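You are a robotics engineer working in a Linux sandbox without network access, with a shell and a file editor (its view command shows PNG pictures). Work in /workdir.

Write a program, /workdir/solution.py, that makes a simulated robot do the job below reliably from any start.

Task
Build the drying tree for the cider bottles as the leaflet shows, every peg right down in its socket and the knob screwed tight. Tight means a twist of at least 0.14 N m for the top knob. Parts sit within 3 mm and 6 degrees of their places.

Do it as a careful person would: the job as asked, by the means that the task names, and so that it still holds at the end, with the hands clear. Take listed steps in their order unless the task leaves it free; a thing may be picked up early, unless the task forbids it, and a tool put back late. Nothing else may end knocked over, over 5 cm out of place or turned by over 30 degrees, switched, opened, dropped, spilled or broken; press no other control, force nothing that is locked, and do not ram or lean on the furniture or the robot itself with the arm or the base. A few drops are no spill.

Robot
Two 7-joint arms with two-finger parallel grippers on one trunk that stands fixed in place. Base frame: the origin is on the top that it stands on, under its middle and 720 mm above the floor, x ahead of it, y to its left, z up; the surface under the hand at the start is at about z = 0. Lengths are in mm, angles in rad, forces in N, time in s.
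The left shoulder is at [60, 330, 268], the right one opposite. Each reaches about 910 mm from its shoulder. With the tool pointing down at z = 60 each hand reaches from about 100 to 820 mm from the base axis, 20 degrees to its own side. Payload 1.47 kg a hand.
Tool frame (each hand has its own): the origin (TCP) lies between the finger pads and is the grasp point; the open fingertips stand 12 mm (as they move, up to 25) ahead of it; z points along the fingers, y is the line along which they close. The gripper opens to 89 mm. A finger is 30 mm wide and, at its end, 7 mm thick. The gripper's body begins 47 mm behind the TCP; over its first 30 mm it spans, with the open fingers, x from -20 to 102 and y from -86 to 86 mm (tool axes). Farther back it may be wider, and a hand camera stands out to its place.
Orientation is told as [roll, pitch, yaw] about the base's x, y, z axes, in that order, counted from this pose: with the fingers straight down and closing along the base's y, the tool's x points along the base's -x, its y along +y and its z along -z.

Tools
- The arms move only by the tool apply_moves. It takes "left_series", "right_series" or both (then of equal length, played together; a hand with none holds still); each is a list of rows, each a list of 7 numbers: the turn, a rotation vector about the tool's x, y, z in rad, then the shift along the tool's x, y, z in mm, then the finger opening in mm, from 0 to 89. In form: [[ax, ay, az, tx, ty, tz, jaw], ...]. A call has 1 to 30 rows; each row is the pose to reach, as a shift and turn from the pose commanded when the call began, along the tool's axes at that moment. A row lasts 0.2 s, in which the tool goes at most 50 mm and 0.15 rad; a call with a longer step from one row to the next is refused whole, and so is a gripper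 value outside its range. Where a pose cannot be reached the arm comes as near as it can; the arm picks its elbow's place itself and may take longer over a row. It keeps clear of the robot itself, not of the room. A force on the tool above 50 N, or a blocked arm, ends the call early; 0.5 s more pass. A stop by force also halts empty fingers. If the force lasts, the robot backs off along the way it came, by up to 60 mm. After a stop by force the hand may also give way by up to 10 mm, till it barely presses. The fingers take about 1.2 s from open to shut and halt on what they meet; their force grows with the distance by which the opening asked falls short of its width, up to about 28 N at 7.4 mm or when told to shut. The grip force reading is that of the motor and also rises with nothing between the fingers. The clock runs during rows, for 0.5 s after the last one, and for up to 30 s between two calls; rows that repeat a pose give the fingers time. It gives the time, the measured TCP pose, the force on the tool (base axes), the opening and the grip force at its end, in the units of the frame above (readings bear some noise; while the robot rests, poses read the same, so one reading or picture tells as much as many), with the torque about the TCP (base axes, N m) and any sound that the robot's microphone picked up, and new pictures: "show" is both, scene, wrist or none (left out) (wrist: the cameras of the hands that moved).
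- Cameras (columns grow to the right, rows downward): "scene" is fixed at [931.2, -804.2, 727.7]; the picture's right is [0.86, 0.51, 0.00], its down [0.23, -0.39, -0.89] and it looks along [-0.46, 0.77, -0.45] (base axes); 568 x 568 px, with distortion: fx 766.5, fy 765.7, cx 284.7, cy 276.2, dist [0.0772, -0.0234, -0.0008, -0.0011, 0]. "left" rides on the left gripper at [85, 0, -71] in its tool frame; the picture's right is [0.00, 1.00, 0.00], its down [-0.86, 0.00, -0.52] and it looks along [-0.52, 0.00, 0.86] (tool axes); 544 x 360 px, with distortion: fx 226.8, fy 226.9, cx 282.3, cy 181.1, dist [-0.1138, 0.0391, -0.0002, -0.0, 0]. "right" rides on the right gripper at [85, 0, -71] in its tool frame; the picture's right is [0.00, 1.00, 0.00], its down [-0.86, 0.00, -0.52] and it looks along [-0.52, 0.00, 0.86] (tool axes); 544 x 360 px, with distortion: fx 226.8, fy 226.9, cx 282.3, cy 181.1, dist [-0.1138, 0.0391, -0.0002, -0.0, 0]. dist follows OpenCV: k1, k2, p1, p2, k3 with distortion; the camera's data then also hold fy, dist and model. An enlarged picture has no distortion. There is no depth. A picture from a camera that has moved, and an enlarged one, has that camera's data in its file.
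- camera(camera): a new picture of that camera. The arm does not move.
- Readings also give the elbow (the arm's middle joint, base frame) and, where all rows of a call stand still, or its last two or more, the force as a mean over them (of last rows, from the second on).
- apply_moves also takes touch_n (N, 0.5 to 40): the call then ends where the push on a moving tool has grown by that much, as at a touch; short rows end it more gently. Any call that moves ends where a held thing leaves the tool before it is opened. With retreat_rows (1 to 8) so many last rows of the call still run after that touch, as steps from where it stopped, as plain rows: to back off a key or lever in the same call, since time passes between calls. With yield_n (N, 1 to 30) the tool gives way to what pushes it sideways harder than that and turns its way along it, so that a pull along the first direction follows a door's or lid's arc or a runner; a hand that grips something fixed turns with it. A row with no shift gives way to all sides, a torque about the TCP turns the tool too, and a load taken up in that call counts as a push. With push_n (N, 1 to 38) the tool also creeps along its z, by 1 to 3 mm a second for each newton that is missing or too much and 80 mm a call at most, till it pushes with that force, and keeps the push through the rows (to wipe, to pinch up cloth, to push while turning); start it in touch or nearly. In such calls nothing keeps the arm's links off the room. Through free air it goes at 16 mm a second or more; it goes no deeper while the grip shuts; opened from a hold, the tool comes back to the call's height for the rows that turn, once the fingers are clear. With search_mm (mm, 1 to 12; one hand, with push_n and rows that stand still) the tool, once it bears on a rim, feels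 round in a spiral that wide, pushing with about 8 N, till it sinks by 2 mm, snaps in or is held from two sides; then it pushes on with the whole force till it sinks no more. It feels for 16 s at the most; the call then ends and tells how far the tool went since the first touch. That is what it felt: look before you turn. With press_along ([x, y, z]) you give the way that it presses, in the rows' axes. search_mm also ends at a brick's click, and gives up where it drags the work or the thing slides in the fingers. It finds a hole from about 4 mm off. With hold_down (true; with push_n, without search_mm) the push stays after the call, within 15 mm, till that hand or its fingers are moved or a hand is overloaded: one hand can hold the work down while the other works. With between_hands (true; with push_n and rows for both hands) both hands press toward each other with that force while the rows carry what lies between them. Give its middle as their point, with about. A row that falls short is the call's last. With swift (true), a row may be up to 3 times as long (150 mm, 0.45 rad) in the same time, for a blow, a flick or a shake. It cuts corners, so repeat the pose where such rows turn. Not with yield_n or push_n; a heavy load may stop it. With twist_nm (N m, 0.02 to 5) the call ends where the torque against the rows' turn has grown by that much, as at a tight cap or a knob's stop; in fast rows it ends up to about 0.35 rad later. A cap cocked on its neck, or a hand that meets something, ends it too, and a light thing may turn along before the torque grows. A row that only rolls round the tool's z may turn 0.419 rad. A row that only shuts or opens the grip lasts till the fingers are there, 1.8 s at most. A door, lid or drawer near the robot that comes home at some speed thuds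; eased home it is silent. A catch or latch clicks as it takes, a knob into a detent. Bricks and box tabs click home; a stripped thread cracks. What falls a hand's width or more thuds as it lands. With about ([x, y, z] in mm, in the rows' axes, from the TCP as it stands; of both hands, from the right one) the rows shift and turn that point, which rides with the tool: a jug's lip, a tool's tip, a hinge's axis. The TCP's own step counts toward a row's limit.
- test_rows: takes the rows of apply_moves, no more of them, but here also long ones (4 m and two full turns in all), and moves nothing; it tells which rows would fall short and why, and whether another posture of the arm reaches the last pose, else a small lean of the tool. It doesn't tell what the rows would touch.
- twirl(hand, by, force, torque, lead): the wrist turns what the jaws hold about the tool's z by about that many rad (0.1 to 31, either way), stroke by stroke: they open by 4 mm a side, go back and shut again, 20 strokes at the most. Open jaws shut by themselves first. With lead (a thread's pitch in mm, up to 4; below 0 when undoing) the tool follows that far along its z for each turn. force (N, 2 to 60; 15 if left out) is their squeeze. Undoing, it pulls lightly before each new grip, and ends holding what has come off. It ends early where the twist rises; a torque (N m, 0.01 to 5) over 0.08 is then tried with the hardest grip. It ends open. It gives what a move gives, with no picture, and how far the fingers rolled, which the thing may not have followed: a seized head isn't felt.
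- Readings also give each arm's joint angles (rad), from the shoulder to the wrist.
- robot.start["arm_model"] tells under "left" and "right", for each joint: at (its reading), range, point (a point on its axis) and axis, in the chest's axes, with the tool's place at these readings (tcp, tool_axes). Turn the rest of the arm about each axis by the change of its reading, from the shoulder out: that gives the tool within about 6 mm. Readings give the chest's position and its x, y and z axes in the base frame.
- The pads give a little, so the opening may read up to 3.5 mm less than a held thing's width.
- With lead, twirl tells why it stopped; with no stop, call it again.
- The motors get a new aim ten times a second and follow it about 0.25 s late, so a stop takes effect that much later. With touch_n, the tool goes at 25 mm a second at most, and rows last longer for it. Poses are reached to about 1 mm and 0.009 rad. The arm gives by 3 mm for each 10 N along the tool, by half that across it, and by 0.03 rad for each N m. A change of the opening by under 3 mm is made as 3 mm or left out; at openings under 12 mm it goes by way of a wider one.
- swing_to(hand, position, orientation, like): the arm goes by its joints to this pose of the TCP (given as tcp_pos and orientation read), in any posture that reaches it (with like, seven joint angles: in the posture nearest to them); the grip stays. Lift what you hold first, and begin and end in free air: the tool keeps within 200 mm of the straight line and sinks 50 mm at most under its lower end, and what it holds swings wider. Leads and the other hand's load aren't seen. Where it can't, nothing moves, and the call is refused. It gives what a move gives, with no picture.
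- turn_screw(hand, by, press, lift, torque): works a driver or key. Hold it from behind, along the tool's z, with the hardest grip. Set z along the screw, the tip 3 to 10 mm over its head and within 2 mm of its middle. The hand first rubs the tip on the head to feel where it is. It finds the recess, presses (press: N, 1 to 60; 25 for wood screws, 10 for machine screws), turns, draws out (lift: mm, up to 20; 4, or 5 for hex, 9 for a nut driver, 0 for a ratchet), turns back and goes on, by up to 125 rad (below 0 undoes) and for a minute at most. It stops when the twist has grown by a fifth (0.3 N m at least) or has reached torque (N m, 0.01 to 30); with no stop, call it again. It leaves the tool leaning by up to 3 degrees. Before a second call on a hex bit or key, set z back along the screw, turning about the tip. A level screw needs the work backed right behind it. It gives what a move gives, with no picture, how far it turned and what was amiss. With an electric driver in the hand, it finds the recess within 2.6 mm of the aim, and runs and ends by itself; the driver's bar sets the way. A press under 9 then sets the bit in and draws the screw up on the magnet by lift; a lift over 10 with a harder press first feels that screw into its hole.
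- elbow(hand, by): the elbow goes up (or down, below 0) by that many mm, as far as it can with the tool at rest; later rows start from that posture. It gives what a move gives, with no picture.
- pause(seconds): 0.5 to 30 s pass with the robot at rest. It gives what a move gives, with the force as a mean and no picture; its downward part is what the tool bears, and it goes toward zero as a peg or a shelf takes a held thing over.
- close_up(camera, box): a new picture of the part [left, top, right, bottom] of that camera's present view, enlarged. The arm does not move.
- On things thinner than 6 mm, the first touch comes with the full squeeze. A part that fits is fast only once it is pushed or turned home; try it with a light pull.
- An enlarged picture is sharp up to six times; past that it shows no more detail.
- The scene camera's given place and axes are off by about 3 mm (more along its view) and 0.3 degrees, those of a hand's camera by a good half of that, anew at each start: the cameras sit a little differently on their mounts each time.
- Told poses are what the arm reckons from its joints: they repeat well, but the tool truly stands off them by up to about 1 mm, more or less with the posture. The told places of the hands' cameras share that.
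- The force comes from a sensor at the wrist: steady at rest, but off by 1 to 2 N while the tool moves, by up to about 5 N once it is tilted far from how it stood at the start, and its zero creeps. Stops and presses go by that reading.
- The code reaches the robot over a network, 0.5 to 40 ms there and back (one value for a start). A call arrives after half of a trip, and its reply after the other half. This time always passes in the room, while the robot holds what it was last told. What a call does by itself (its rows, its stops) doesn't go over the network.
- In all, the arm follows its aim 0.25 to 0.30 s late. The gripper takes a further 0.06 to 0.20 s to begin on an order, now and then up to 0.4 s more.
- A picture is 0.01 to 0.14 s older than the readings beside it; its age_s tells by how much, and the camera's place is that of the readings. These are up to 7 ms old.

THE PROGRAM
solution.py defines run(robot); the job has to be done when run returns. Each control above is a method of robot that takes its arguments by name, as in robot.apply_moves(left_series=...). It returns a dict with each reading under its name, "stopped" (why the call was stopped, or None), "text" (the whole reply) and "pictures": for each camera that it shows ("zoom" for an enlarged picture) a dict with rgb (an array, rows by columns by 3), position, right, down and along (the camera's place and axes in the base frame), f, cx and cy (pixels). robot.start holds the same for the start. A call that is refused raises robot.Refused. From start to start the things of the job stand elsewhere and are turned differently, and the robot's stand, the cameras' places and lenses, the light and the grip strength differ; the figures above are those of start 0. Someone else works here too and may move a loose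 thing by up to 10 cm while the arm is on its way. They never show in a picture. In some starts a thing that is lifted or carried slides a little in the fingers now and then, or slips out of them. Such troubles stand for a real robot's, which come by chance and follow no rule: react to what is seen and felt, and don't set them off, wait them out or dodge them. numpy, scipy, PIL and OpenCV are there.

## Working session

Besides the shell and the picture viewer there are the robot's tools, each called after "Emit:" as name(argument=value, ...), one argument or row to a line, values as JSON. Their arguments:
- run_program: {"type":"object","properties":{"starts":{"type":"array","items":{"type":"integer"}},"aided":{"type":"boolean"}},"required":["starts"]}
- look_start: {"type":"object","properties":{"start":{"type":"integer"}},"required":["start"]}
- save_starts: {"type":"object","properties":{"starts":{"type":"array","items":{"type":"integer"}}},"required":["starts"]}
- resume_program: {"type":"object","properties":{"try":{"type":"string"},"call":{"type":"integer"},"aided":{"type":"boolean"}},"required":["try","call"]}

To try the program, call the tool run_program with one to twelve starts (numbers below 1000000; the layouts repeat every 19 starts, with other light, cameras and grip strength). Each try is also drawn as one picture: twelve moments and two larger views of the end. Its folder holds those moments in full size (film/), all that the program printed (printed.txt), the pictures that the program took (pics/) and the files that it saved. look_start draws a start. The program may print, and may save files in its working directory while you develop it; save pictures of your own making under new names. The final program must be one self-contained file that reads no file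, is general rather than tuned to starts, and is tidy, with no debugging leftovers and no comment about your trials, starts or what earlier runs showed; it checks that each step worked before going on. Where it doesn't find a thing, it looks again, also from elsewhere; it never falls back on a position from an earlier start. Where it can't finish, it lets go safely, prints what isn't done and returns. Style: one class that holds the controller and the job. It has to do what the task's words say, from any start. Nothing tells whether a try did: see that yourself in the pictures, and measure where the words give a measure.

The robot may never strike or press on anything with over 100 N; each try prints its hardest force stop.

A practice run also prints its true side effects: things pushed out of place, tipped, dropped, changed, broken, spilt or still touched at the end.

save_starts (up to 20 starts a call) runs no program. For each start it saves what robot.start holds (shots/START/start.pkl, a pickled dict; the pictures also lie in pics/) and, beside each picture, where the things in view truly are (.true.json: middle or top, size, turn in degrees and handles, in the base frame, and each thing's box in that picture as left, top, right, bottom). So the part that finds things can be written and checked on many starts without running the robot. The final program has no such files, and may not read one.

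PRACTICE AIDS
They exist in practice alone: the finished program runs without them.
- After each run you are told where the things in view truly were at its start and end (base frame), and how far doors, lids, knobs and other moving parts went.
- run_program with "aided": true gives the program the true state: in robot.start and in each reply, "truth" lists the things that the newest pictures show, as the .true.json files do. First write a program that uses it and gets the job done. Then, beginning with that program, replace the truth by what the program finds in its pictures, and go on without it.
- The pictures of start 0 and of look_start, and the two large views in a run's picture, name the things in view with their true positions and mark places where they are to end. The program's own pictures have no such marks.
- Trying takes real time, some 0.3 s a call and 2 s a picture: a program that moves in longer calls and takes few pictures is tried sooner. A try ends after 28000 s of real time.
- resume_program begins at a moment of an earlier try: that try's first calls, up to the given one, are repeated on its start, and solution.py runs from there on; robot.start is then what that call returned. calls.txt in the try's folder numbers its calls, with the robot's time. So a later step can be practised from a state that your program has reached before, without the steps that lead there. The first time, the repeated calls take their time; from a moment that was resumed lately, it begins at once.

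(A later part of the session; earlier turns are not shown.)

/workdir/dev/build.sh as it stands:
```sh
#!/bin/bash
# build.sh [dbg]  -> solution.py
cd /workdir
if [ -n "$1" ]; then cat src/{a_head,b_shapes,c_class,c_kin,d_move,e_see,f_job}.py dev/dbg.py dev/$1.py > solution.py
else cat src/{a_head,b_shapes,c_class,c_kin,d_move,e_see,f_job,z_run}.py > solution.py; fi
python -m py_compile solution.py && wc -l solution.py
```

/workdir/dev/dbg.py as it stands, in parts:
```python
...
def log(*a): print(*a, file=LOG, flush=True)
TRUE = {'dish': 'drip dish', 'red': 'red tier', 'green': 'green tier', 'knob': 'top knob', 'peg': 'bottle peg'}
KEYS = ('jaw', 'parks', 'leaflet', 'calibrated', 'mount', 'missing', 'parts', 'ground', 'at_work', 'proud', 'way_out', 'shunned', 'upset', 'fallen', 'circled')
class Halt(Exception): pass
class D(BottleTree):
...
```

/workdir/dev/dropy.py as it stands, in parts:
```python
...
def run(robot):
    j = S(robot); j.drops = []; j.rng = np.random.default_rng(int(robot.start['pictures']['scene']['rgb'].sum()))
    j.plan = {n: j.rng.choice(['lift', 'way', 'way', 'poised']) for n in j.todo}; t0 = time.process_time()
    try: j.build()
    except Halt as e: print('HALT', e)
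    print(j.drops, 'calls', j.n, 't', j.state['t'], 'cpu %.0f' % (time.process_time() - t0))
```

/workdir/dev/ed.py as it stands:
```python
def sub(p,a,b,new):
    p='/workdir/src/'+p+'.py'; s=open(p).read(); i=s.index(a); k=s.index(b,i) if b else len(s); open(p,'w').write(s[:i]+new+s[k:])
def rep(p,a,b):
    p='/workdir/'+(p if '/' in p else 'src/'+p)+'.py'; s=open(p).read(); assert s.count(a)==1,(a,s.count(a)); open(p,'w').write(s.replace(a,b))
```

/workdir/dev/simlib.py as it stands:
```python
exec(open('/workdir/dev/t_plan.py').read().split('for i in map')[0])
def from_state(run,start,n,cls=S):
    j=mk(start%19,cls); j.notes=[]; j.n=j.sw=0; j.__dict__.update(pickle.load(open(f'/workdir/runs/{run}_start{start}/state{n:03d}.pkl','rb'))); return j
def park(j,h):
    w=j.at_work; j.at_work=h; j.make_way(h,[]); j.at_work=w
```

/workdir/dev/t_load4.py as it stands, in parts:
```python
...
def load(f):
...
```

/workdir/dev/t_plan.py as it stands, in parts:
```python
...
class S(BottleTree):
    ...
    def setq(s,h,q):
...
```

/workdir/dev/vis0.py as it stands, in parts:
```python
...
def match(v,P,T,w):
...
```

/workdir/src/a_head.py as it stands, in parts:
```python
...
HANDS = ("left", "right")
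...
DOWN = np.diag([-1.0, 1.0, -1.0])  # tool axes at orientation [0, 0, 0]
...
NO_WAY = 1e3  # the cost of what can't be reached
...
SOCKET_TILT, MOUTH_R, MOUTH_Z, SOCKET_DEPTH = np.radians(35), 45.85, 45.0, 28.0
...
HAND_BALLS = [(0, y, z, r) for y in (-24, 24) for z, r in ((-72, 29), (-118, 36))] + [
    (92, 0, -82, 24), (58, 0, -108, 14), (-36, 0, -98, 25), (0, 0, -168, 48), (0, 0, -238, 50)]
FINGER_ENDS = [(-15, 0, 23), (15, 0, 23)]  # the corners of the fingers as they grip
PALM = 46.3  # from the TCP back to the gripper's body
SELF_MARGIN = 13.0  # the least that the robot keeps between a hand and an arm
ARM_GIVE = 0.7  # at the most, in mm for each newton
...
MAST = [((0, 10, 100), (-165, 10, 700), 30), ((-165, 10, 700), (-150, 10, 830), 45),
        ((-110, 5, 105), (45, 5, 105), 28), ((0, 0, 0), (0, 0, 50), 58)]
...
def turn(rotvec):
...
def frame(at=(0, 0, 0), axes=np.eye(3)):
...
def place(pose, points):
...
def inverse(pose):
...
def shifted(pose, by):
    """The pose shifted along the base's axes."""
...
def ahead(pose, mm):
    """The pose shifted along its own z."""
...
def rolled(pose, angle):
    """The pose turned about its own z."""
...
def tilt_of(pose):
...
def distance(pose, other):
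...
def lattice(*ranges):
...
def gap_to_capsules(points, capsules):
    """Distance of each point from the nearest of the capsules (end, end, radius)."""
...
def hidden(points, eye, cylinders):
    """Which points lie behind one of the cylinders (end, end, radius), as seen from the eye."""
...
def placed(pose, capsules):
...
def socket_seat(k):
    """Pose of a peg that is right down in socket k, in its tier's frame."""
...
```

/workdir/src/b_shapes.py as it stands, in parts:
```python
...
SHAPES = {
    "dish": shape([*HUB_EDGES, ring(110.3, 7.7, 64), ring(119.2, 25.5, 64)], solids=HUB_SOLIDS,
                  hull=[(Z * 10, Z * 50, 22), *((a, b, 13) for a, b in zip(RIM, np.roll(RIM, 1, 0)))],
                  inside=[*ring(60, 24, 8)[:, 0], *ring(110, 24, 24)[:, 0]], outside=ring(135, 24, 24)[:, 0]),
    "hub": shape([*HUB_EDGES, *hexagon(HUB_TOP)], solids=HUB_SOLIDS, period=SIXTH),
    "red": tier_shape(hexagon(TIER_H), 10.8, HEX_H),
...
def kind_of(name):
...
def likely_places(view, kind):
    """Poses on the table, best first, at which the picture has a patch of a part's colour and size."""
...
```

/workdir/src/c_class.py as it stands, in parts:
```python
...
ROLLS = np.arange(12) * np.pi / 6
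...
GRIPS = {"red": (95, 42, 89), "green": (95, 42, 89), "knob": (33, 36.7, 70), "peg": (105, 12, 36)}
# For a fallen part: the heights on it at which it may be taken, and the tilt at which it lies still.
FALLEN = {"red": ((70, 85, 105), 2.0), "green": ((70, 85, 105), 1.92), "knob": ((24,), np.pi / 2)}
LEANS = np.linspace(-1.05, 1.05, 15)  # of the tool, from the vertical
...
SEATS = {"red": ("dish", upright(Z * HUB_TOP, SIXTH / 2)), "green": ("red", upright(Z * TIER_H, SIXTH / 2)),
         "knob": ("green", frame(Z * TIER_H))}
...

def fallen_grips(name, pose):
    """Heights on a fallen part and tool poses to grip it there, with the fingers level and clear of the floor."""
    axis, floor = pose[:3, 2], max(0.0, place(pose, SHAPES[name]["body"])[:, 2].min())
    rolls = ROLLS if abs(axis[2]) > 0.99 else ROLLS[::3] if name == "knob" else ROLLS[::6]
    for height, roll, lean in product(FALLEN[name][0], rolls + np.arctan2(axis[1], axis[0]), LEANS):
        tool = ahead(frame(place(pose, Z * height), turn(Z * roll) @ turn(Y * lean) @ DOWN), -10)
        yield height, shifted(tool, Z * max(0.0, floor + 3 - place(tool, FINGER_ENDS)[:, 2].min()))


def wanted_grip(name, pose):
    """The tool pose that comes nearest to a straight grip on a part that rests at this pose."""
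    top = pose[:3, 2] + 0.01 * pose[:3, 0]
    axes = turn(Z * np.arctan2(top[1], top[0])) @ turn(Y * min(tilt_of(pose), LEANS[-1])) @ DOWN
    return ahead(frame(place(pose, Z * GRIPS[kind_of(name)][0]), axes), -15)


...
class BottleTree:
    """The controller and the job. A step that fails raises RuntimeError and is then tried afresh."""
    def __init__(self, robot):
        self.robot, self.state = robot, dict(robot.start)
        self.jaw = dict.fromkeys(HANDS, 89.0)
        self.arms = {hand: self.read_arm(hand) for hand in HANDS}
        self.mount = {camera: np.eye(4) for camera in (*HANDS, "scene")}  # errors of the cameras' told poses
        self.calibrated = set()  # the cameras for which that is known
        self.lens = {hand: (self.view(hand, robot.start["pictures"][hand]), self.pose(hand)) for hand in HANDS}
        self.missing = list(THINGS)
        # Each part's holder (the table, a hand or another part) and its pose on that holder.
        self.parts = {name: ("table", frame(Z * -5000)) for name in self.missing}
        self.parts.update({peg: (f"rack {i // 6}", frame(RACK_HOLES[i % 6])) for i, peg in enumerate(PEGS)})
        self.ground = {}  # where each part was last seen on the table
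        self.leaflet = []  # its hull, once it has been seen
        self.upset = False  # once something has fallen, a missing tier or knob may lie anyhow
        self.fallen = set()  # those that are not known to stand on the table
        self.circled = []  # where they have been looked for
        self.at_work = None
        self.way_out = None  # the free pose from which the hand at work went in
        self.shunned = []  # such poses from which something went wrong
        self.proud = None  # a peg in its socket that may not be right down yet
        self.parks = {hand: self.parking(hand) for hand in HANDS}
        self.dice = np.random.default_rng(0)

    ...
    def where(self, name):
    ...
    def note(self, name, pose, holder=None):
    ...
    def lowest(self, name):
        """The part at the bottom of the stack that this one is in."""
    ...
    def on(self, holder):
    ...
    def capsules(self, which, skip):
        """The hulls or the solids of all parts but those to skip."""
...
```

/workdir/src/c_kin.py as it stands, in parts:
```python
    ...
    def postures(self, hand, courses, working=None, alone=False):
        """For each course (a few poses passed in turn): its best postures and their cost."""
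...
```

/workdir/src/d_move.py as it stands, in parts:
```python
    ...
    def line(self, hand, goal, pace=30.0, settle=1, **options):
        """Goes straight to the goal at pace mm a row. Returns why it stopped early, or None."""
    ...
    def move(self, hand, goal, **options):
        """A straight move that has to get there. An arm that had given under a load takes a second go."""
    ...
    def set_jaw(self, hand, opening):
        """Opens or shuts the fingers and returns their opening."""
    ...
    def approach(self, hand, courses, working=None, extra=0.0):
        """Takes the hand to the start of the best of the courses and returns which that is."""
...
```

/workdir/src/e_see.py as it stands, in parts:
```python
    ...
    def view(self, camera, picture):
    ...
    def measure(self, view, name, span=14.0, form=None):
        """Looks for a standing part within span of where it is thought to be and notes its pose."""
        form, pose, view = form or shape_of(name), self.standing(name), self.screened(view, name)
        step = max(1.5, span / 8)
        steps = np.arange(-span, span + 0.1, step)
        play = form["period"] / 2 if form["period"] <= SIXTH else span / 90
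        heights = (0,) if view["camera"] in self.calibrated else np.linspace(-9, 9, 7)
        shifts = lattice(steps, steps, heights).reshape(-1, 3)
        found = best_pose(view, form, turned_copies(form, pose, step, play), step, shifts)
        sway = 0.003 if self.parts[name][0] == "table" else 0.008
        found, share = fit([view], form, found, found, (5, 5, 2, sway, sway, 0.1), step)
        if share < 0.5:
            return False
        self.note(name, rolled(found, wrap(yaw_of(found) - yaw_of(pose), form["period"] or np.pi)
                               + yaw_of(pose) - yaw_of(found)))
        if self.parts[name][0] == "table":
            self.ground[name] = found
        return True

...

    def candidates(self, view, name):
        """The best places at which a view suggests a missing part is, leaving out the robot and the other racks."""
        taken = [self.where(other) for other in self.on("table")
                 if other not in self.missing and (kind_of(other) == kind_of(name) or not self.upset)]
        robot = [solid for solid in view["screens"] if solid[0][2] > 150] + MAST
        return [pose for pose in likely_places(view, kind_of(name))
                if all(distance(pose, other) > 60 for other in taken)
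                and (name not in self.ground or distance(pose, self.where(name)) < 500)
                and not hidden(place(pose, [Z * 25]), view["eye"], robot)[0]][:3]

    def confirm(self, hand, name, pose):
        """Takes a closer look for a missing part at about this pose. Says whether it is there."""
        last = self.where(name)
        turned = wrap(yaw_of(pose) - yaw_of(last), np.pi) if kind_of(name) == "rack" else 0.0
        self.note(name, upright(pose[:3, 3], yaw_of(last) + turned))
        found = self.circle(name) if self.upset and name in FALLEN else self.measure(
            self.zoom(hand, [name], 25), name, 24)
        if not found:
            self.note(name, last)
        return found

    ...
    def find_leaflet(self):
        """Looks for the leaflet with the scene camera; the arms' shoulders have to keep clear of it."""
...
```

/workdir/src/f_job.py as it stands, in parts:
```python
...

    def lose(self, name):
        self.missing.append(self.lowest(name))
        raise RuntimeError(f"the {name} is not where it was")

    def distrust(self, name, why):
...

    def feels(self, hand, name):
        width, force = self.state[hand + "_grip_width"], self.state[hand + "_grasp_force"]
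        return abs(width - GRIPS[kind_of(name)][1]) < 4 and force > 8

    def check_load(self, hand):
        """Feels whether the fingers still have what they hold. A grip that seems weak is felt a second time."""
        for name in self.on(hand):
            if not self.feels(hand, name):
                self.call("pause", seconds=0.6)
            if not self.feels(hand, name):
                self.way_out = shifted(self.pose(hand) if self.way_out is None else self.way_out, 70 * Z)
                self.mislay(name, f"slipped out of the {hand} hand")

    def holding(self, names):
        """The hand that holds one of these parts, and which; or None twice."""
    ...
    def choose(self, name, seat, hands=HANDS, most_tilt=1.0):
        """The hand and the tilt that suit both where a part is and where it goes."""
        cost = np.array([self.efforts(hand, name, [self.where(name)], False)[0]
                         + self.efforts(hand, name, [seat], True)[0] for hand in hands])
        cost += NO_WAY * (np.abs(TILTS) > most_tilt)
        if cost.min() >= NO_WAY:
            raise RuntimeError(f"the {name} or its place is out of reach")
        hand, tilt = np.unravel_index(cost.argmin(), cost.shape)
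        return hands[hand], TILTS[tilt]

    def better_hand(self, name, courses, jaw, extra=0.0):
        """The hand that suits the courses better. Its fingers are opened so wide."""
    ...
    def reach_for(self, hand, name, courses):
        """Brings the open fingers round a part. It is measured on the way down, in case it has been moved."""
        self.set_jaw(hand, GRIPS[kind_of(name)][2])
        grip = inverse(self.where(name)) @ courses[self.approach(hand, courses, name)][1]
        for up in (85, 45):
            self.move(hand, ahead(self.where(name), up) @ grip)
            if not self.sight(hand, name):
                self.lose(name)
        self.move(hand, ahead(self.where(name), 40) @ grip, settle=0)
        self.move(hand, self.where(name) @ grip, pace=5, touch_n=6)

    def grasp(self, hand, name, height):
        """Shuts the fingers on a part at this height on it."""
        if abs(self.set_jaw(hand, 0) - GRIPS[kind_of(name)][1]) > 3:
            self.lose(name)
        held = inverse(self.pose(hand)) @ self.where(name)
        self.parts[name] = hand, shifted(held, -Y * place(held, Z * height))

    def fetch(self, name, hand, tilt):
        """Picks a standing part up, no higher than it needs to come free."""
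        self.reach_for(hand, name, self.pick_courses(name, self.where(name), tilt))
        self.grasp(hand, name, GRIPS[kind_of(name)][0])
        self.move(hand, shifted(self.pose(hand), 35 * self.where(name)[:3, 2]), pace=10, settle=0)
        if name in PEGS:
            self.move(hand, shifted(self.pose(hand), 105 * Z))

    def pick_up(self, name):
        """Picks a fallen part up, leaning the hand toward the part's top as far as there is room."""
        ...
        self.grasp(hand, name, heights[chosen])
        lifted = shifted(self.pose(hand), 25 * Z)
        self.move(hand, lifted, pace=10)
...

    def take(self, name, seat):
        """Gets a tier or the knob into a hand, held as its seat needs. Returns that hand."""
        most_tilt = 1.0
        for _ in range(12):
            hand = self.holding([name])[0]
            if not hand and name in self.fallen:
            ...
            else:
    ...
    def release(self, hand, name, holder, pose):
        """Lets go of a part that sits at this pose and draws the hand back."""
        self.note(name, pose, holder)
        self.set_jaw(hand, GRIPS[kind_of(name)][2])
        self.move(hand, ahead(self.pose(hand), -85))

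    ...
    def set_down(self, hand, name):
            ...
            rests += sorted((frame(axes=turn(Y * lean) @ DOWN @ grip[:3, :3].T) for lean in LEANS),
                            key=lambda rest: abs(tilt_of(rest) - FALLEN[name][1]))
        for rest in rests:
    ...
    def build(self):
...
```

```bash
cd /workdir && cat > /tmp/ms.py <<'E'
import re,glob,numpy as np,collections
S=collections.defaultdict(list)
for f in sorted(glob.glob('runs/02[3-9]*/log.txt')+glob.glob('runs/03*/log.txt')):
    ctx=''
    for l in open(f):
        m=re.match(r'\d+ t=\S+ (\w+)',l)
        if m: ctx=m[1]
        m=re.match(r'\s+(\d+) measure (\w+)( \d)? (True|False) share (\S+) \[([^\]]*)\].*?(err \[([^\]]*)\])?( yaw \S+ tilt \S+)?\s*$',l)
        if m:
            e=np.linalg.norm(list(map(float,m[8].split()))[:2]) if m[8] else np.nan
            S[m[2],ctx=='find'].append((float(m[5]),e,f.split('/')[1],m[1],ctx,m[6]))
for k,v in sorted(S.items()):
    good=[x for x in v if x[1]<9 and x[0]>=.5]; bad=[x for x in v if x[1]>=30]; un=[x for x in v if np.isnan(x[1])]
    print(k,'good',len(good),[x[0] for x in sorted(good)[:8]],'bad',len(bad),[x[0] for x in sorted(bad)[::-1][:6]],'unknown',len(un),[x[0] for x in sorted(un) if 0.45<x[0]<0.68][:24])
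for k,v in sorted(S.items()):
    for x in sorted(v):
        if 0.5<=x[0]<0.62: print(k[0],x[0],'%.1f'%x[1],*x[2:])
E
python /tmp/ms.py | cut -c1-230 | head -70
```

```text
('dish', False) good 649 [0.51, 0.51, 0.52, 0.54, 0.54, 0.54, 0.55, 0.56] bad 3 [0.3, 0.21, 0.15] unknown 0 []
('dish', True) good 80 [0.63, 0.7, 0.84, 0.87, 0.87, 0.87, 0.88, 0.89] bad 0 [] unknown 0 []
('green', False) good 427 [0.7, 0.74, 0.75, 0.75, 0.76, 0.76, 0.78, 0.78] bad 18 [0.28, 0.26, 0.25, 0.24, 0.24, 0.23] unknown 0 []
('green', True) good 46 [0.52, 0.78, 0.78, 0.83, 0.84, 0.84, 0.85, 0.86] bad 19 [0.27, 0.24, 0.24, 0.21, 0.2, 0.2] unknown 0 []
('knob', False) good 99 [0.79, 0.8, 0.81, 0.82, 0.82, 0.82, 0.82, 0.82] bad 1 [0.06] unknown 0 []
('knob', True) good 41 [0.73, 0.74, 0.76, 0.8, 0.82, 0.83, 0.83, 0.84] bad 25 [0.68, 0.53, 0.53, 0.49, 0.49, 0.46] unknown 0 []
('rack', False) good 0 [] bad 0 [] unknown 490 [0.63, 0.63, 0.64, 0.64, 0.64, 0.64, 0.65, 0.65, 0.65, 0.65, 0.65, 0.65, 0.66, 0.66, 0.66, 0.66, 0.66, 0.66, 0.66, 0.67, 0.67, 0.67, 0.67, 0.67]
('rack', True) good 0 [] bad 0 [] unknown 113 [0.46, 0.47]
('red', False) good 508 [0.53, 0.53, 0.53, 0.56, 0.6, 0.62, 0.62, 0.65] bad 2 [0.22, 0.21] unknown 0 []
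('red', True) good 104 [0.57, 0.58, 0.59, 0.66, 0.69, 0.7, 0.75, 0.79] bad 6 [0.42, 0.24, 0.24, 0.2, 0.16, 0.11] unknown 0 []
dish 0.51 0.7 027_start21 35 calibrate 341.33 107.49  -0.01
dish 0.51 3.7 030_start136 33 calibrate 424.24  40.53  -1.09
dish 0.52 4.9 030_start136 56 calibrate 425.46  44.24  -0.69
dish 0.54 4.1 030_start146 36 calibrate 253.06 289.87   0.93
dish 0.54 4.7 030_start136 92 calibrate 423.63  41.8   -1.14
dish 0.54 5.2 030_start136 94 calibrate 427.09  45.12  -0.68
dish 0.55 3.0 030_start146 32 calibrate 259.99 290.51   0.88
dish 0.56 3.6 030_start136 68 calibrate 427.11  36.39  -0.98
dish 0.56 4.6 030_start136 35 calibrate 423.98  42.24  -0.71
dish 0.57 4.4 030_start136 82 calibrate 424.88  43.13  -0.34
dish 0.57 4.8 030_start136 37 calibrate 429.11  44.71  -0.37
dish 0.58 4.3 030_start136 84 calibrate 430.05  43.77  -0.18
dish 0.58 4.5 030_start136 70 calibrate 423.53  39.96  -0.74
dish 0.59 2.9 030_start136 80 calibrate 425.02  39.62   0.47
dish 0.59 3.8 030_start136 96 calibrate 430.96  42.37  -0.29
dish 0.61 4.3 030_start146 34 calibrate 256.52 286.72   1.02
green 0.52 4.1 029_start129 4 find 685.34 160.79  -1.05
knob 0.53 455.0 033_start156 7 find 995.47 597.63   8.51
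knob 0.53 455.2 034_start156 7 find 995.67 597.67   8.36
red 0.53 1.7 033_start156 130 inspect 410.3  155.57  50.1 
red 0.53 2.4 033_start156 128 inspect 413.46 157.32  50.16
red 0.53 3.9 033_start156 125 inspect 410.29 152.25  50.58
red 0.56 2.3 033_start158 117 bring 393.26 117.8   50.9 
red 0.6 1.0 033_start156 136 inspect 410.87 155.94  49.69
red 0.57 1.7 033_start156 13 find 283.04 -89.29  -5.85
red 0.58 3.7 033_start153 11 find  269.53 -197.74   -9.71
red 0.59 3.6 034_start153 11 find  269.66 -197.69   -9.34
```

```bash
cd /workdir && grep -H -E 'measure knob (True|False) share 0\.(4[5-9]|[56]|7[0-7])' runs/02[3-9]*/log.txt runs/03*/log.txt | cut -c6-170; ls runs/034_start156/pics | head -20
```

```text
027_start21/log.txt:  5 measure knob True share 0.74 [696.11 369.94  -2.03] yaw -11.6 moved [ 6.11 -5.06 -2.03] err [ 0.1   2.94 -2.03] yaw 2.4 tilt 0.0/0
027_start24/log.txt:  22 measure knob False share 0.46 [260. 555.   0.] yaw 0.0 moved [0. 0. 0.] err [-507.  268.    0.] yaw 7.0 tilt 0.0/0
027_start28/log.txt:  3 measure knob True share 0.68 [994.42 548.07  -0.52] yaw 12.7 moved [24.42 -6.93 -0.52] err [220.42 264.07  -0.52] yaw 14.7 tilt 0.0/0
029_start120/log.txt:  3 measure knob True share 0.76 [726.91 275.68   0.64] yaw 10.4 moved [1.91 0.68 0.64] err [-0.08  0.69  0.64] yaw 7.4 tilt 0.0/0
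029_start121/log.txt:  5 measure knob True share 0.73 [767.85 346.93   0.53] yaw 9.1 moved [-2.15  1.93  0.53] err [ 4.85 -2.09  0.53] yaw 0.1 tilt 0.1/0
033_start156/log.txt:  5 measure knob False share 0.49 [870. 590.   0.] yaw 0.0 moved [0. 0. 0.] err [207. 303.   0.] yaw 3.0 tilt 0.0/0
033_start156/log.txt:  7 measure knob True share 0.53 [995.47 597.63   8.51] yaw -6.2 moved [25.47 -2.37  8.51] err [332.46 310.63   8.51] yaw -3.2 tilt 0.0/0
034_start156/log.txt:  5 measure knob False share 0.49 [870. 590.   0.] yaw 0.0 moved [0. 0. 0.] err [207. 303.   0.] yaw 3.0 tilt 0.0/0
034_start156/log.txt:  7 measure knob True share 0.53 [995.67 597.67   8.36] yaw -6.5 moved [25.67 -2.33  8.36] err [332.66 310.67   8.36] yaw -3.5 tilt 0.0/0
000_left.json
000_left.png
000_right.json
000_right.png
000_scene.json
000_scene.png
001_left.json
001_left.png
002_zoom.json
002_zoom.png
003_zoom.json
003_zoom.png
004_zoom.json
004_zoom.png
005_zoom.json
005_zoom.png
006_zoom.json
006_zoom.png
007_zoom.json
007_zoom.png
```

```bash
cd /workdir && python - <<'E'
import cv2,numpy as np,glob
fs=['runs/034_start156/pics/001_left.png','runs/034_start156/pics/007_zoom.png','runs/034_start156/pics/005_zoom.png',glob.glob('runs/027_start28/pics/001_*.png')[0],'runs/027_start28/pics/003_zoom.png','runs/029_start121/pics/005_zoom.png']
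ims=[cv2.resize(cv2.imread(f),(544,360)) for f in fs]
cv2.imwrite('tmp/m.jpg',np.vstack([np.hstack(ims[:3]),np.hstack(ims[3:])]))
E
sed -n '/^def likely_places/,/^def edge_maps/p' src/b_shapes.py; python - <<'E'
import json,glob,numpy as np
P=[]
for i in range(19):
    for c in ('scene','left','right'):
        T=json.load(open(f'/workdir/shots/{i}/pics/000_{c}.true.json'))['things']
        k=[t['centre'] for t in T if t['name']=='top knob']
        if k: P.append(k[0]); break
P=np.array(P); print(P[:,:2].round().tolist()); print(np.hypot(P[:,0]-60,P[:,1]-330).round())
E
```

```text
def likely_places(view, kind):
    """Poses on the table, best first, at which the picture has a patch of a part's colour and size."""
    form, match = SHAPES[kind], colour_match(view, kind)
    points = np.vstack([form["inside"], form["outside"]])
    weights = np.r_[np.full(len(form["inside"]), 1 / len(form["inside"])),
                    np.full(len(form["outside"]), -1 / len(form["outside"]))]
    layers = {z: sample(match, project(view, GROUND + z * Z)) for z in set(points[:, 2])}
    yaws = np.arange(0, np.pi, np.pi / 18) if form["period"] > SIXTH else [0.0]
    scores = np.array([cv2.blur(sum(
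        weight * np.roll(layers[z], (-round(x / CELL), -round(y / CELL)), (0, 1))
        for weight, (x, y, _), z in zip(weights, points @ turn(Z * yaw).T, points[:, 2])), (3, 3)) for yaw in yaws])
    while scores.max() > 0.42:
        k, i, j = np.unravel_index(scores.argmax(), scores.shape)
        yield upright(GROUND[i, j], yaws[k])
        scores[:, np.linalg.norm(GROUND - GROUND[i, j], axis=2) < 40 + form["size"]] = 0


def edge_maps(view, slack):
[[439.0, 601.0], [778.0, 249.0], [695.0, 367.0], [760.0, 229.0], [663.0, 287.0], [767.0, 287.0], [727.0, 275.0], [763.0, 349.0], [758.0, 248.0], [774.0, 283.0], [800.0, 264.0], [715.0, 343.0], [734.0, 329.0], [464.0, 570.0], [810.0, 327.0], [782.0, 210.0], [738.0, 246.0], [718.0, 266.0], [673.0, 349.0]]
[466. 723. 636. 707. 605. 708. 669. 703. 703. 716. 743. 655. 674. 470.
 750. 732. 683. 661. 613.]
```

View /workdir/tmp/m.jpg

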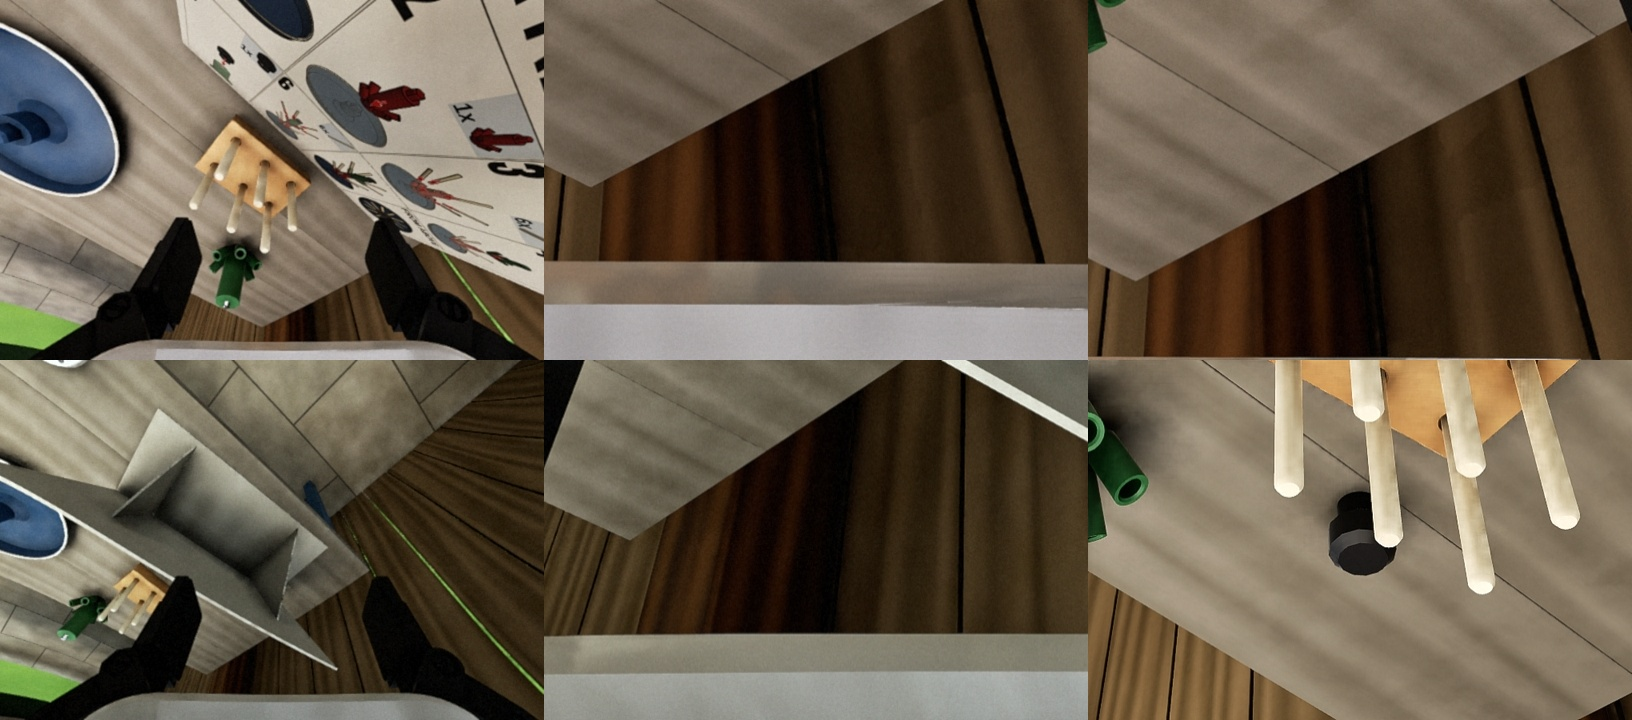

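```bash
cd /workdir && python - <<'E'
import cv2,numpy as np,glob
fs=[sorted(glob.glob(f'runs/034_start{s}/fall*_green.jpg'))[0] for s in (153,154,158)]
cv2.imwrite('tmp/m.jpg',np.vstack([cv2.imread(f) for f in fs]))
E
grep -n -A14 -m1 'pick_up green' runs/034_start153/log.txt | cut -c1-250; grep -E 'circle True|TOUCH' runs/034_start153/log.txt | tail -9 | cut -c1-200
```

```text
140:95 t=131.3 pick_up green
141-  96 156.3 apply l  [264.6, 1.3, 389.9] [0.0, -0.002, 2.093] F [0.1, 0.0, 0.2] w 63.6 0.0 
142-  97 158.4 swing l  [472.2, 159.5, 130.1] [-0.002, 0.0, 2.131] F [0.0, 0.1, 0.3] w 63.6 0.1  [ 0.47  0.06 -0.07  2.28  0.    0.81 -0.62]
143-  travel left cost 72.2 posture off 0.07
144-  98 159.4 apply l  [470.4, 159.0, 89.1] [-0.002, 0.0, 2.131] F [0.0, 0.4, 0.1] w 63.6 0.8 
145-  99 162.0 apply l {'touch_n': 5} [471.7, 158.9, 46.3] [-0.002, 0.0, 2.122] F [0.6, 0.1, 2.0] w 64.0 0.3 
146-  100 163.8 apply l  [472.2, 158.5, 49.8] [-0.002, 0.005, 2.124] F [-1.2, 0.3, 7.7] w 56.8 20.8 
147-100 FAIL in pick_up: the green is not where it was
148-100 FAIL in take: the green is not where it was
149-100 FAIL in put_tier: the green is not where it was
150-100 t=163.8 back_out
151-  101 166.4 apply l  [471.1, 158.3, 49.8] [0.007, 0.004, 2.124] F [-0.1, 0.1, 0.1] w 80.8 0.0 
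152-  102 168.5 apply l  [470.4, 159.7, 126.0] [-0.005, -0.002, 2.133] F [-0.1, 0.2, -0.2] w 80.8 0.0 
153-102 t=168.5 find
154-102 t=168.5 circle green
  61 87.9 apply l {'touch_n': 10} [344.7, 93.9, 180.5] [-0.005, 0.001, 2.941] F [0.0, 0.4, 0.3] w 42.0 27.5 ['stopped in row 18 (left hand): TOUCH'] [ 0.66 -0.28  0.04  2.47  0.    0.95  0.49]
  circle True [505.83 103.44  59.36] err [-0.19  0.15 -0.38] yaw -28.8 tilt 110.4/110 {'green'}
  circle True [507.22 101.4   59.54] err [-0.55  0.29 -0.15] yaw -29.2 tilt 110.3/110 {'green'}
  121 219.6 apply l {'touch_n': 5} [473.5, 156.5, 47.7] [0.005, -0.005, -1.016] F [-0.4, 0.0, 0.9] w 64.4 1.7 ['stopped in row 11 (left hand): TOUCH'] [ 0.59  0.24 -0.19  2.33  0.08  0.56  2.46]
  circle True [507.39 100.97  59.5 ] err [-0.35 -0.19 -0.35] yaw 28.6 tilt 110.5/110 {'green'}
  circle True [510.33  97.06  59.54] err [-0.08  0.08 -0.36] yaw 0.4 tilt 110.5/110 {'green'}
  circle True [511.25  95.8   59.17] err [-0.07 -0.01 -0.47] yaw 0.2 tilt 110.3/110 {'green'}
```

View /workdir/tmp/m.jpg

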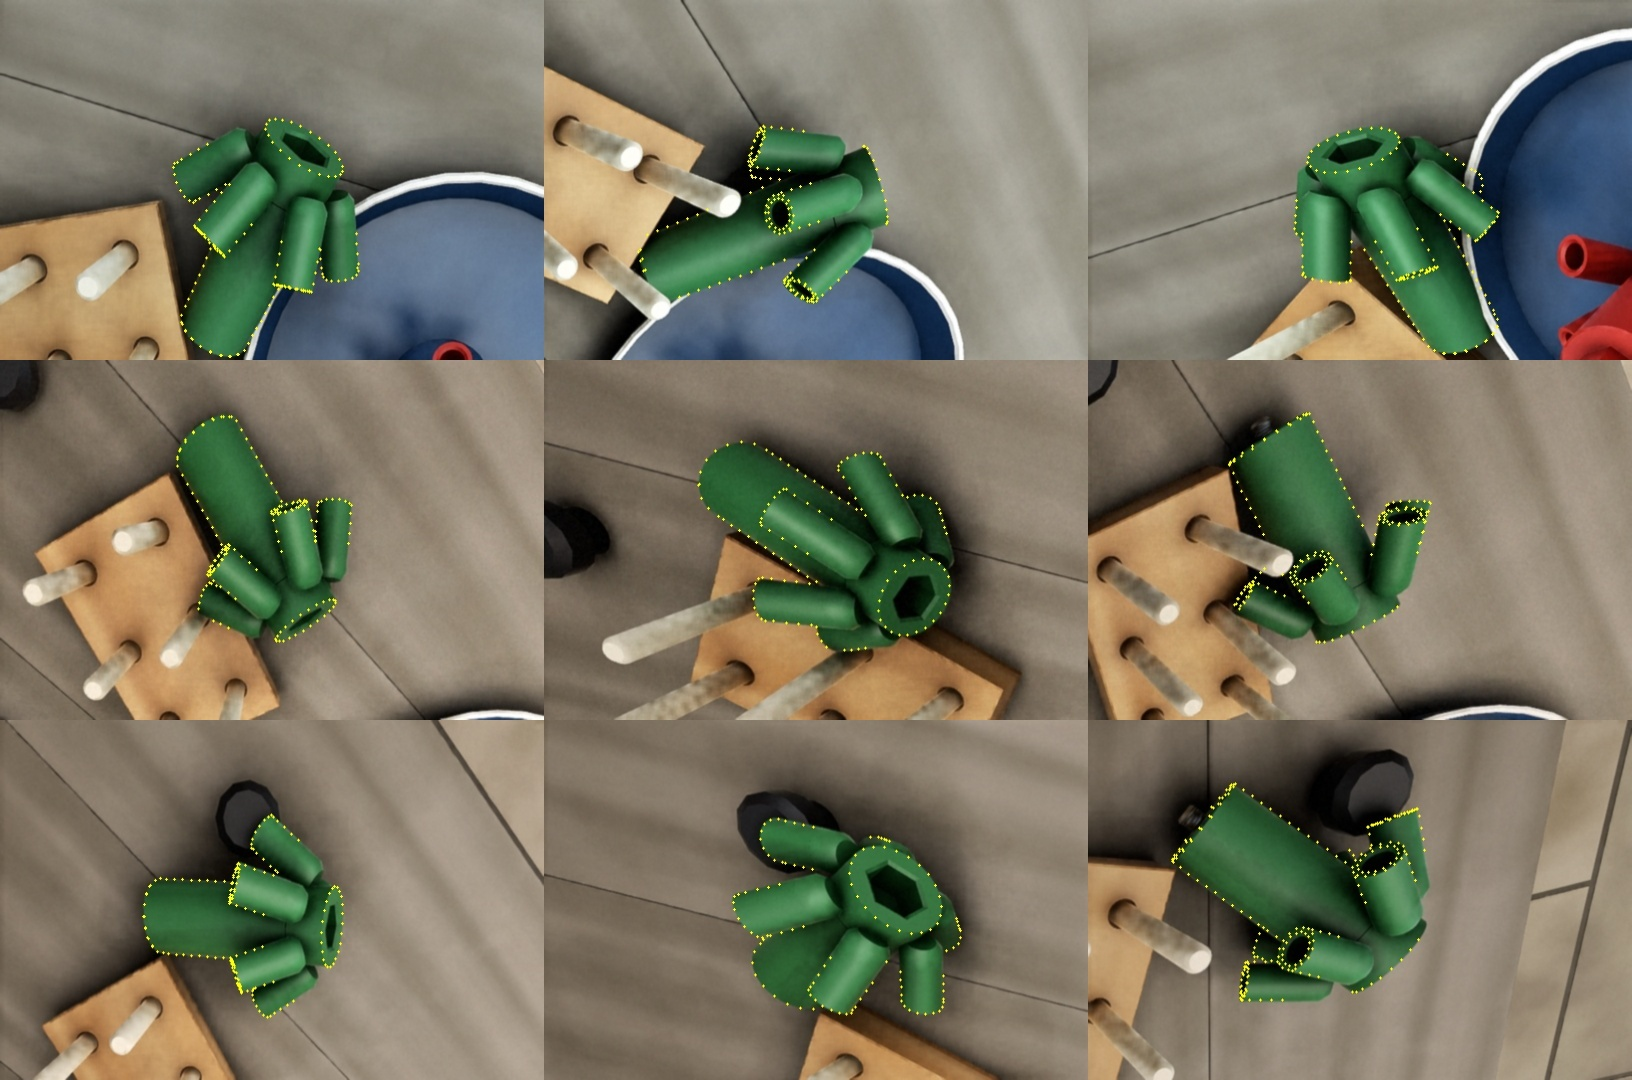

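```bash
cd /workdir && python - <<'E'
exec(open('dev/ed.py').read())
sub('c_class','# For a fallen part: the heights','LEANS =','''# For a fallen part: the tilt at which it lies still, and where it may be taken. That is by its column or, failing that,
# by a socket: the width there, the opening to come with, and poses on the part with z along what is gripped.
FALLEN = {"red": 2.0, "green": 1.92, "knob": np.pi / 2}
TIER_HANDLES = [(42, 64, [frame(Z * height) for height in (70, 85, 105)]),
                (19.5, 33, [ahead(socket_seat(k), SOCKET_DEPTH - 2) for k in range(6)])]
HANDLES = {"red": TIER_HANDLES, "green": TIER_HANDLES, "knob": [(36.7, 59, [frame(Z * 21)])]}
''')
sub('c_class','def fallen_grips(','def wanted_grip(','''def fallen_grips(name, pose, handle):
    """Tool poses to grip a fallen part by a handle, with the fingers level and clear of the floor."""
    axis, at = (pose @ handle)[:3, 2:].T
    floor = max(0.0, place(pose, SHAPES[name]["body"])[:, 2].min())
    rolls = ROLLS if abs(axis[2]) > 0.99 else ROLLS[::3] if name == "knob" else ROLLS[::6]
    for roll, lean in product(rolls + np.arctan2(axis[1], axis[0]), LEANS):
        tool = ahead(frame(at, turn(Z * roll) @ turn(Y * lean) @ DOWN), -10)
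        yield shifted(tool, Z * max(0.0, floor + 3 - place(tool, FINGER_ENDS)[:, 2].min()))


''')
rep('c_class','''        self.at_work = None
''','''        self.at_work = None
        self.width = self.opening = None  # of what that hand has reached for, and of the fingers as they came
''')
rep('f_job','''    def feels(self, hand, name):
        width, force = self.state[hand + "_grip_width"], self.state[hand + "_grasp_force"]
        return abs(width - GRIPS[kind_of(name)][1]) < 4 and force > 8
''','''    def feels(self, hand):
        return abs(self.state[hand + "_grip_width"] - self.width) < 4 and self.state[hand + "_grasp_force"] > 8
''')
s=open('src/f_job.py').read().replace('self.feels(hand, name)','self.feels(hand)'); open('src/f_job.py','w').write(s)
rep('f_job','''        self.set_jaw(hand, GRIPS[kind_of(name)][2])
        grip = inverse''','''        _, self.width, self.opening = GRIPS[kind_of(name)]
        self.set_jaw(hand, self.opening)
        grip = inverse''')
sub('f_job','    def grasp(self','    def fetch(self','''    def grasp(self, hand, name, point):
        """Shuts the fingers on a part at this point of it."""
        if abs(self.set_jaw(hand, 0) - self.width) > 3:
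            self.lose(name)
        held = inverse(self.pose(hand)) @ self.where(name)
        self.parts[name] = hand, shifted(held, -Y * place(held, point))

''')
rep('f_job','self.grasp(hand, name, GRIPS[kind_of(name)][0])','self.grasp(hand, name, Z * GRIPS[kind_of(name)][0])')
sub('f_job','    def pick_up(self','        lifted = shifted','''    def free_grips(self, name, handles):
        """Handles of a fallen part and tool poses for them that leave room for the hand and the shutting fingers."""
        pose, balls = self.where(name), np.array(HAND_BALLS)
        own, everything = placed(pose, SHAPES[name]["hull"]), self.capsules("hull", [])
        sides = np.outer((-1, 1), np.linspace(self.width, self.opening, 3) / 2 + 7).ravel()
        fingers = lattice((-15, 0, 15), sides, (-5, 10, 23)).reshape(-1, 3)
        return [(handle, tool) for handle in handles for tool in fallen_grips(name, pose, handle)
                if (gap_to_capsules(place(tool, balls[:, :3]), own) > balls[:, 3] - 3).all()
                and gap_to_capsules(place(tool, fingers), everything).min() > 0]

    def pick_up(self, name):
        """Picks a fallen part up, leaning the hand toward the part's top as far as there is room."""
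        for self.width, self.opening, handles in HANDLES[name]:
            grips = self.free_grips(name, handles)
            courses = [[ahead(tool, -85), tool] for _, tool in grips]
            extra = np.array([30 * (np.pi - tilt_of(inverse(self.where(name)) @ tool)) for _, tool in grips])
            hand = grips and self.better_hand(name, courses, self.opening, extra)
            if hand and self.postures(hand, courses, name, alone=True)[1].min() < NO_WAY:
                break
        else:
            raise RuntimeError(f"there is no room to pick the {name} up")
        handle, tool = grips[self.approach(hand, courses, name, extra)]
        self.move(hand, ahead(tool, -45), settle=0)
        if self.line(hand, tool, pace=5, touch_n=5):
            self.lose(name)
        self.grasp(hand, name, handle[:3, 3])
''')
rep('f_job','for _ in range(12):\n            hand = self.holding([name])[0]','for _ in range(16):\n            hand = self.holding([name])[0]')
rep('f_job','''        self.note(name, pose, holder)
        self.set_jaw(hand, GRIPS[kind_of(name)][2])
''','''        self.note(name, pose, holder)
        self.set_jaw(hand, self.opening)
''')
rep('f_job','FALLEN[name][1]','FALLEN[name]')
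rep('f_job','''        if cost.min() >= NO_WAY:
            raise RuntimeError(f"the {name} or its place is out of reach")
''','''        if cost.min() >= NO_WAY:
            self.lose(name, "or its place is out of reach")
''')
rep('f_job','''    def lose(self, name):
        self.missing.append(self.lowest(name))
        raise RuntimeError(f"the {name} is not where it was")
''','''    def lose(self, name, why="is not where it was"):
        """Has a part looked for again, together with what it stands on."""
        self.missing.append(self.lowest(name))
        raise RuntimeError(f"the {name} {why}")
''')
sub('e_see','    def candidates(self','    def confirm(self','''    def candidates(self, view, name):
        """The best places at which a view suggests a missing part is; those near where it was come first.

        The robot, the other parts and what lies out of reach are left out.
        """
        taken = [self.where(other) for other in self.on("table")
                 if other not in self.missing and (kind_of(other) == kind_of(name) or not self.upset)]
        robot = [solid for solid in view["screens"] if solid[0][2] > 150] + MAST
        poses = [pose for pose in likely_places(view, kind_of(name))
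                 if all(distance(pose, other) > 60 for other in taken)
                 and any(distance(pose, frame(arm["point"][0])) < REACH for arm in self.arms.values())
                 and not hidden(place(pose, [Z * 25]), view["eye"], robot)[0]]
        return sorted(poses, key=lambda pose: distance(pose, self.where(name)) > 400)[:3]

''')
rep('a_head','SELF_MARGIN =','REACH = 880.0  # from a shoulder to the farthest part on the table that can be taken\nSELF_MARGIN =')
rep('dev/dbg',"KEYS = ('jaw',","KEYS = ('width', 'opening', 'jaw',")
E
cat > dev/t_pick.py <<'E'
exec(open('/workdir/dev/simlib.py').read())
import re
class T(S):
    def grasp(s,h,n,p): s.w=s.width; s.notes.append(f'grip w{s.width} at {p.round()} tool-tilt {np.degrees(np.pi-tilt_of(s.pose(h))):.0f} rel {np.degrees(np.pi-tilt_of(inverse(s.where(n))@s.pose(h))):.0f}'); BottleTree.grasp(s,h,n,p)
    def find(s,*a):
        for n in list(s.missing):
            s.missing.remove(n); t=tilt_of(s.where(n)); s.notes.append(f'down tilt {np.degrees(t):.0f} at {s.where(n)[:3,3].round()}')
            if t<0.1: s.fallen.discard(n)
for f in sorted(glob.glob('runs/03[134]_*/log.txt')):
    run,start=re.match(r'runs/(\d+)_start(\d+)',f).groups(); seen=set()
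    if sys.argv[1:] and start not in sys.argv[1:]: continue
    for m in re.finditer(r'^(\d+) t=\S+ pick_up (\w+)',open(f).read(),re.M):
        if m[2] in seen: continue
        seen.add(m[2]); j=from_state(run,int(start),int(m[1]),T); j.layout=int(start)%19
        if not j.leaflet: j.find_leaflet()
        for h in HANDS: j.setq(h,j.parks[h][0])
        base,seat=SEATS[m[2]]; t0=time.time()
        try: j.take(m[2],j.where(base)@seat); r='ok'
        except RuntimeError as e: r=e
        print(run,start,m[2],r,'%.0fs'%(time.time()-t0),' | '.join(j.notes),flush=True)
E
OMP_NUM_THREADS=1 timeout 570 python dev/t_pick.py 153 154 158 2>&1 | cut -c1-420
```

```text
033 153 red ok 5s grip w42 at [  0.   0. 105.] tool-tilt 0 rel 0 | down tilt 0 at [ 285. -137.   -1.] | Lred | grip w42 at [ 0.  0. 95.] tool-tilt 0 rel 0
033 154 red ok 4s grip w42 at [  0.   0. 105.] tool-tilt 0 rel 0 | down tilt 0 at [ 332. -139.   -1.] | Lred | grip w42 at [ 0.  0. 95.] tool-tilt 0 rel 0
033 158 knob ok 6s [61] | grip w36.7 at [ 0.  0. 21.] tool-tilt 60 rel 116 | [106] | down tilt 90 at [727. 296.  18.] | [26] | grip w36.7 at [ 0.  0. 21.] tool-tilt 43 rel 47 | [17] | down tilt 90 at [592. 233.  18.] | [20] | grip w36.7 at [ 0.  0. 21.] tool-tilt 60 rel 30 | down tilt 0 at [598. 174.  -0.] | Lknob | grip w36.7 at [ 0.  0. 33.] tool-tilt 0 rel 0
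034 153 green ok 2s [38] | grip w19.5 at [-22.  39.  43.] tool-tilt 43 rel 69 | down tilt 0 at [ 285. -136.   -1.] | Lgreen | grip w42 at [ 0.  0. 95.] tool-tilt 0 rel 0
034 154 green ok 2s [53] | grip w19.5 at [-45.   0.  43.] tool-tilt 17 rel 94 | [100] | down tilt 111 at [574. 106.  59.] | [41] | grip w42 at [ 0.  0. 70.] tool-tilt 34 rel 76 | down tilt 0 at [654. 153.  -1.] | Lgreen | grip w42 at [ 0.  0. 95.] tool-tilt 0 rel 0
034 158 green ok 5s [49] | grip w19.5 at [45.  0. 43.] tool-tilt 26 rel 86 | [100] | down tilt 111 at [663. 116.  59.] | [37] | grip w42 at [ 0.  0. 70.] tool-tilt 43 rel 68 | down tilt 111 at [ 225. -239.   59.] | [28] | grip w42 at [ 0.  0. 85.] tool-tilt 60 rel 50 | down tilt 0 at [675. 154.  -1.] | Lgreen | grip w42 at [ 0.  0. 95.] tool-tilt 0 rel 0
```

```bash
cd /workdir && python - <<'E'
exec(open('dev/ed.py').read())
rep('e_see','''        if share < 0.5:
            return False
        self.note(name, rolled(''','''        if share < (0.65 if name == "knob" else 0.5):  # grain in a dark corner can pass for half of a knob
            return False
        self.note(name, rolled(''')
rep('dev/dropy',"int(robot.start['pictures']['scene']['rgb'].sum())","int(1e3 * robot.start['pictures']['scene']['f'])")
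E
cat > dev/res.py <<'E'
class S(D):
    keep = False
    def put_pegs(s, tier): pass
    def centre_tiers(s): pass
    def tighten(s, hand): raise Halt('knob on the stud')
    def get_ready(s): pass
    def put_tier(s, name):
        if s.parts[name][0] != SEATS[name][0]: D.put_tier(s, name)
def run(robot):
    import glob
    t = robot.start['t']; here = np.array(robot.start['left_tcp_pos'])
    for run, n, when in TARGETS:
        if abs(when - t) < 1.5: break
    else: print('no target', t); return
    j = S(robot, f'{run}/state{n:03d}.pkl')
    try: j.build()
    except Halt as e: print('HALT', e)
    print(run, 'calls', j.n, 't', j.state['t'])
TARGETS = [('034_start153', 95, 131.3), ('034_start154', 111, 0), ('034_start158', 100, 0)]
E
for s in 153 154 158; do grep -m1 'pick_up green' runs/034_start$s/log.txt; done; grep -E '^ *9[3-6]\b' runs/034_start153/calls.txt | cut -c1-100;  grep -E '^ *1(0[7-9]|1[0-3])\b' runs/034_start154/calls.txt | cut -c1-100; grep -E '^ *(9[6-9]|10[0-2])\b' runs/034_start158/calls.txt | cut -c1-100
```

```text
95 t=131.3 pick_up green
110 t=158.2 pick_up green
99 t=135.4 pick_up green
93 128.3 s close_up
94 131.3 s swing_to
95 131.4 s close_up
96 156.3 s apply_moves
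107 156.2 s swing_to
108 156.2 s close_up
109 158.2 s swing_to
110 158.2 s close_up
111 183.2 s apply_moves
112 185.1 s apply_moves
113 186.4 s apply_moves
96 133.5 s swing_to
97 133.5 s close_up
98 135.4 s swing_to
99 135.4 s close_up
100 161.2 s apply_moves
101 163.1 s apply_moves
102 164.4 s apply_moves
```

```bash
cd /workdir && sed -i "s/^TARGETS = .*/TARGETS = [('034_start153', 95, 131.3), ('034_start154', 110, 158.2), ('034_start158', 99, 135.4)]/" dev/res.py && dev/build.sh res
```

```text
1747 solution.py
```

Emit:
resume_program(
  try="034_start153",
  call=95,
  aided=true,
)

```text
start 153: the program ran to its end; ended at 266 s after 77 calls; force stops 0; side effects: tree knob is still touched; picture: runs/035_start153/film.png
truly, at the start (base frame, mm): drip dish middle [344.0, 94.0, 35.0], turned -132.0 degrees; red tier middle [270.0, -194.0, 68.0], turned -68.0 degrees; green tier middle [581.0, 35.0, 63.0], turned -130.0 degrees; bottle peg middle [91.0, -146.0, 66.0], turned 32.0 degrees; bottle peg middle [135.0, -118.0, 66.0], turned 32.0 degrees; bottle peg middle [179.0, -90.0, 66.0], turned 32.0 degrees; bottle peg middle [63.0, -102.0, 66.0], turned 32.0 degrees; bottle peg middle [107.0, -74.0, 66.0], turned 32.0 degrees; bottle peg middle [151.0, -46.0, 66.0], turned 32.0 degrees; bottle peg middle [510.0, 213.0, 66.0], turned 68.0 degrees; bottle peg middle [529.0, 261.0, 66.0], turned 68.0 degrees; bottle peg middle [549.0, 309.0, 66.0], turned 68.0 degrees; bottle peg middle [462.0, 232.0, 66.0], turned 68.0 degrees; bottle peg middle [481.0, 280.0, 66.0], turned 68.0 degrees; bottle peg middle [501.0, 328.0, 66.0], turned 68.0 degrees; top knob middle [778.0, 249.0, 18.0], turned 18.0 degrees
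truly, at the end (base frame, mm): drip dish middle [344.0, 94.0, 35.0], turned -132.0 degrees; red tier middle [344.0, 95.0, 118.0], turned -12.0 degrees; green tier middle [344.0, 95.0, 228.0], turned -162.0 degrees; bottle peg middle [91.0, -146.0, 66.0], turned 32.0 degrees; bottle peg middle [135.0, -118.0, 66.0], turned 32.0 degrees; bottle peg middle [179.0, -90.0, 66.0], turned 32.0 degrees; bottle peg middle [63.0, -102.0, 66.0], turned 32.0 degrees; bottle peg middle [107.0, -74.0, 66.0], turned 32.0 degrees; bottle peg middle [151.0, -46.0, 66.0], turned 32.0 degrees; bottle peg middle [510.0, 213.0, 66.0], turned 68.0 degrees; bottle peg middle [529.0, 261.0, 66.0], turned 68.0 degrees; bottle peg middle [549.0, 309.0, 66.0], turned 68.0 degrees; bottle peg middle [462.0, 232.0, 66.0], turned 68.0 degrees; bottle peg middle [481.0, 280.0, 66.0], turned 68.0 degrees; bottle peg middle [501.0, 328.0, 66.0], turned 68.0 degrees; top knob middle [344.0, 95.0, 307.0], turned 18.0 degrees
Setback: the green is not where it was
HALT knob on the stud
034_start153 calls 75 t 265.5
```

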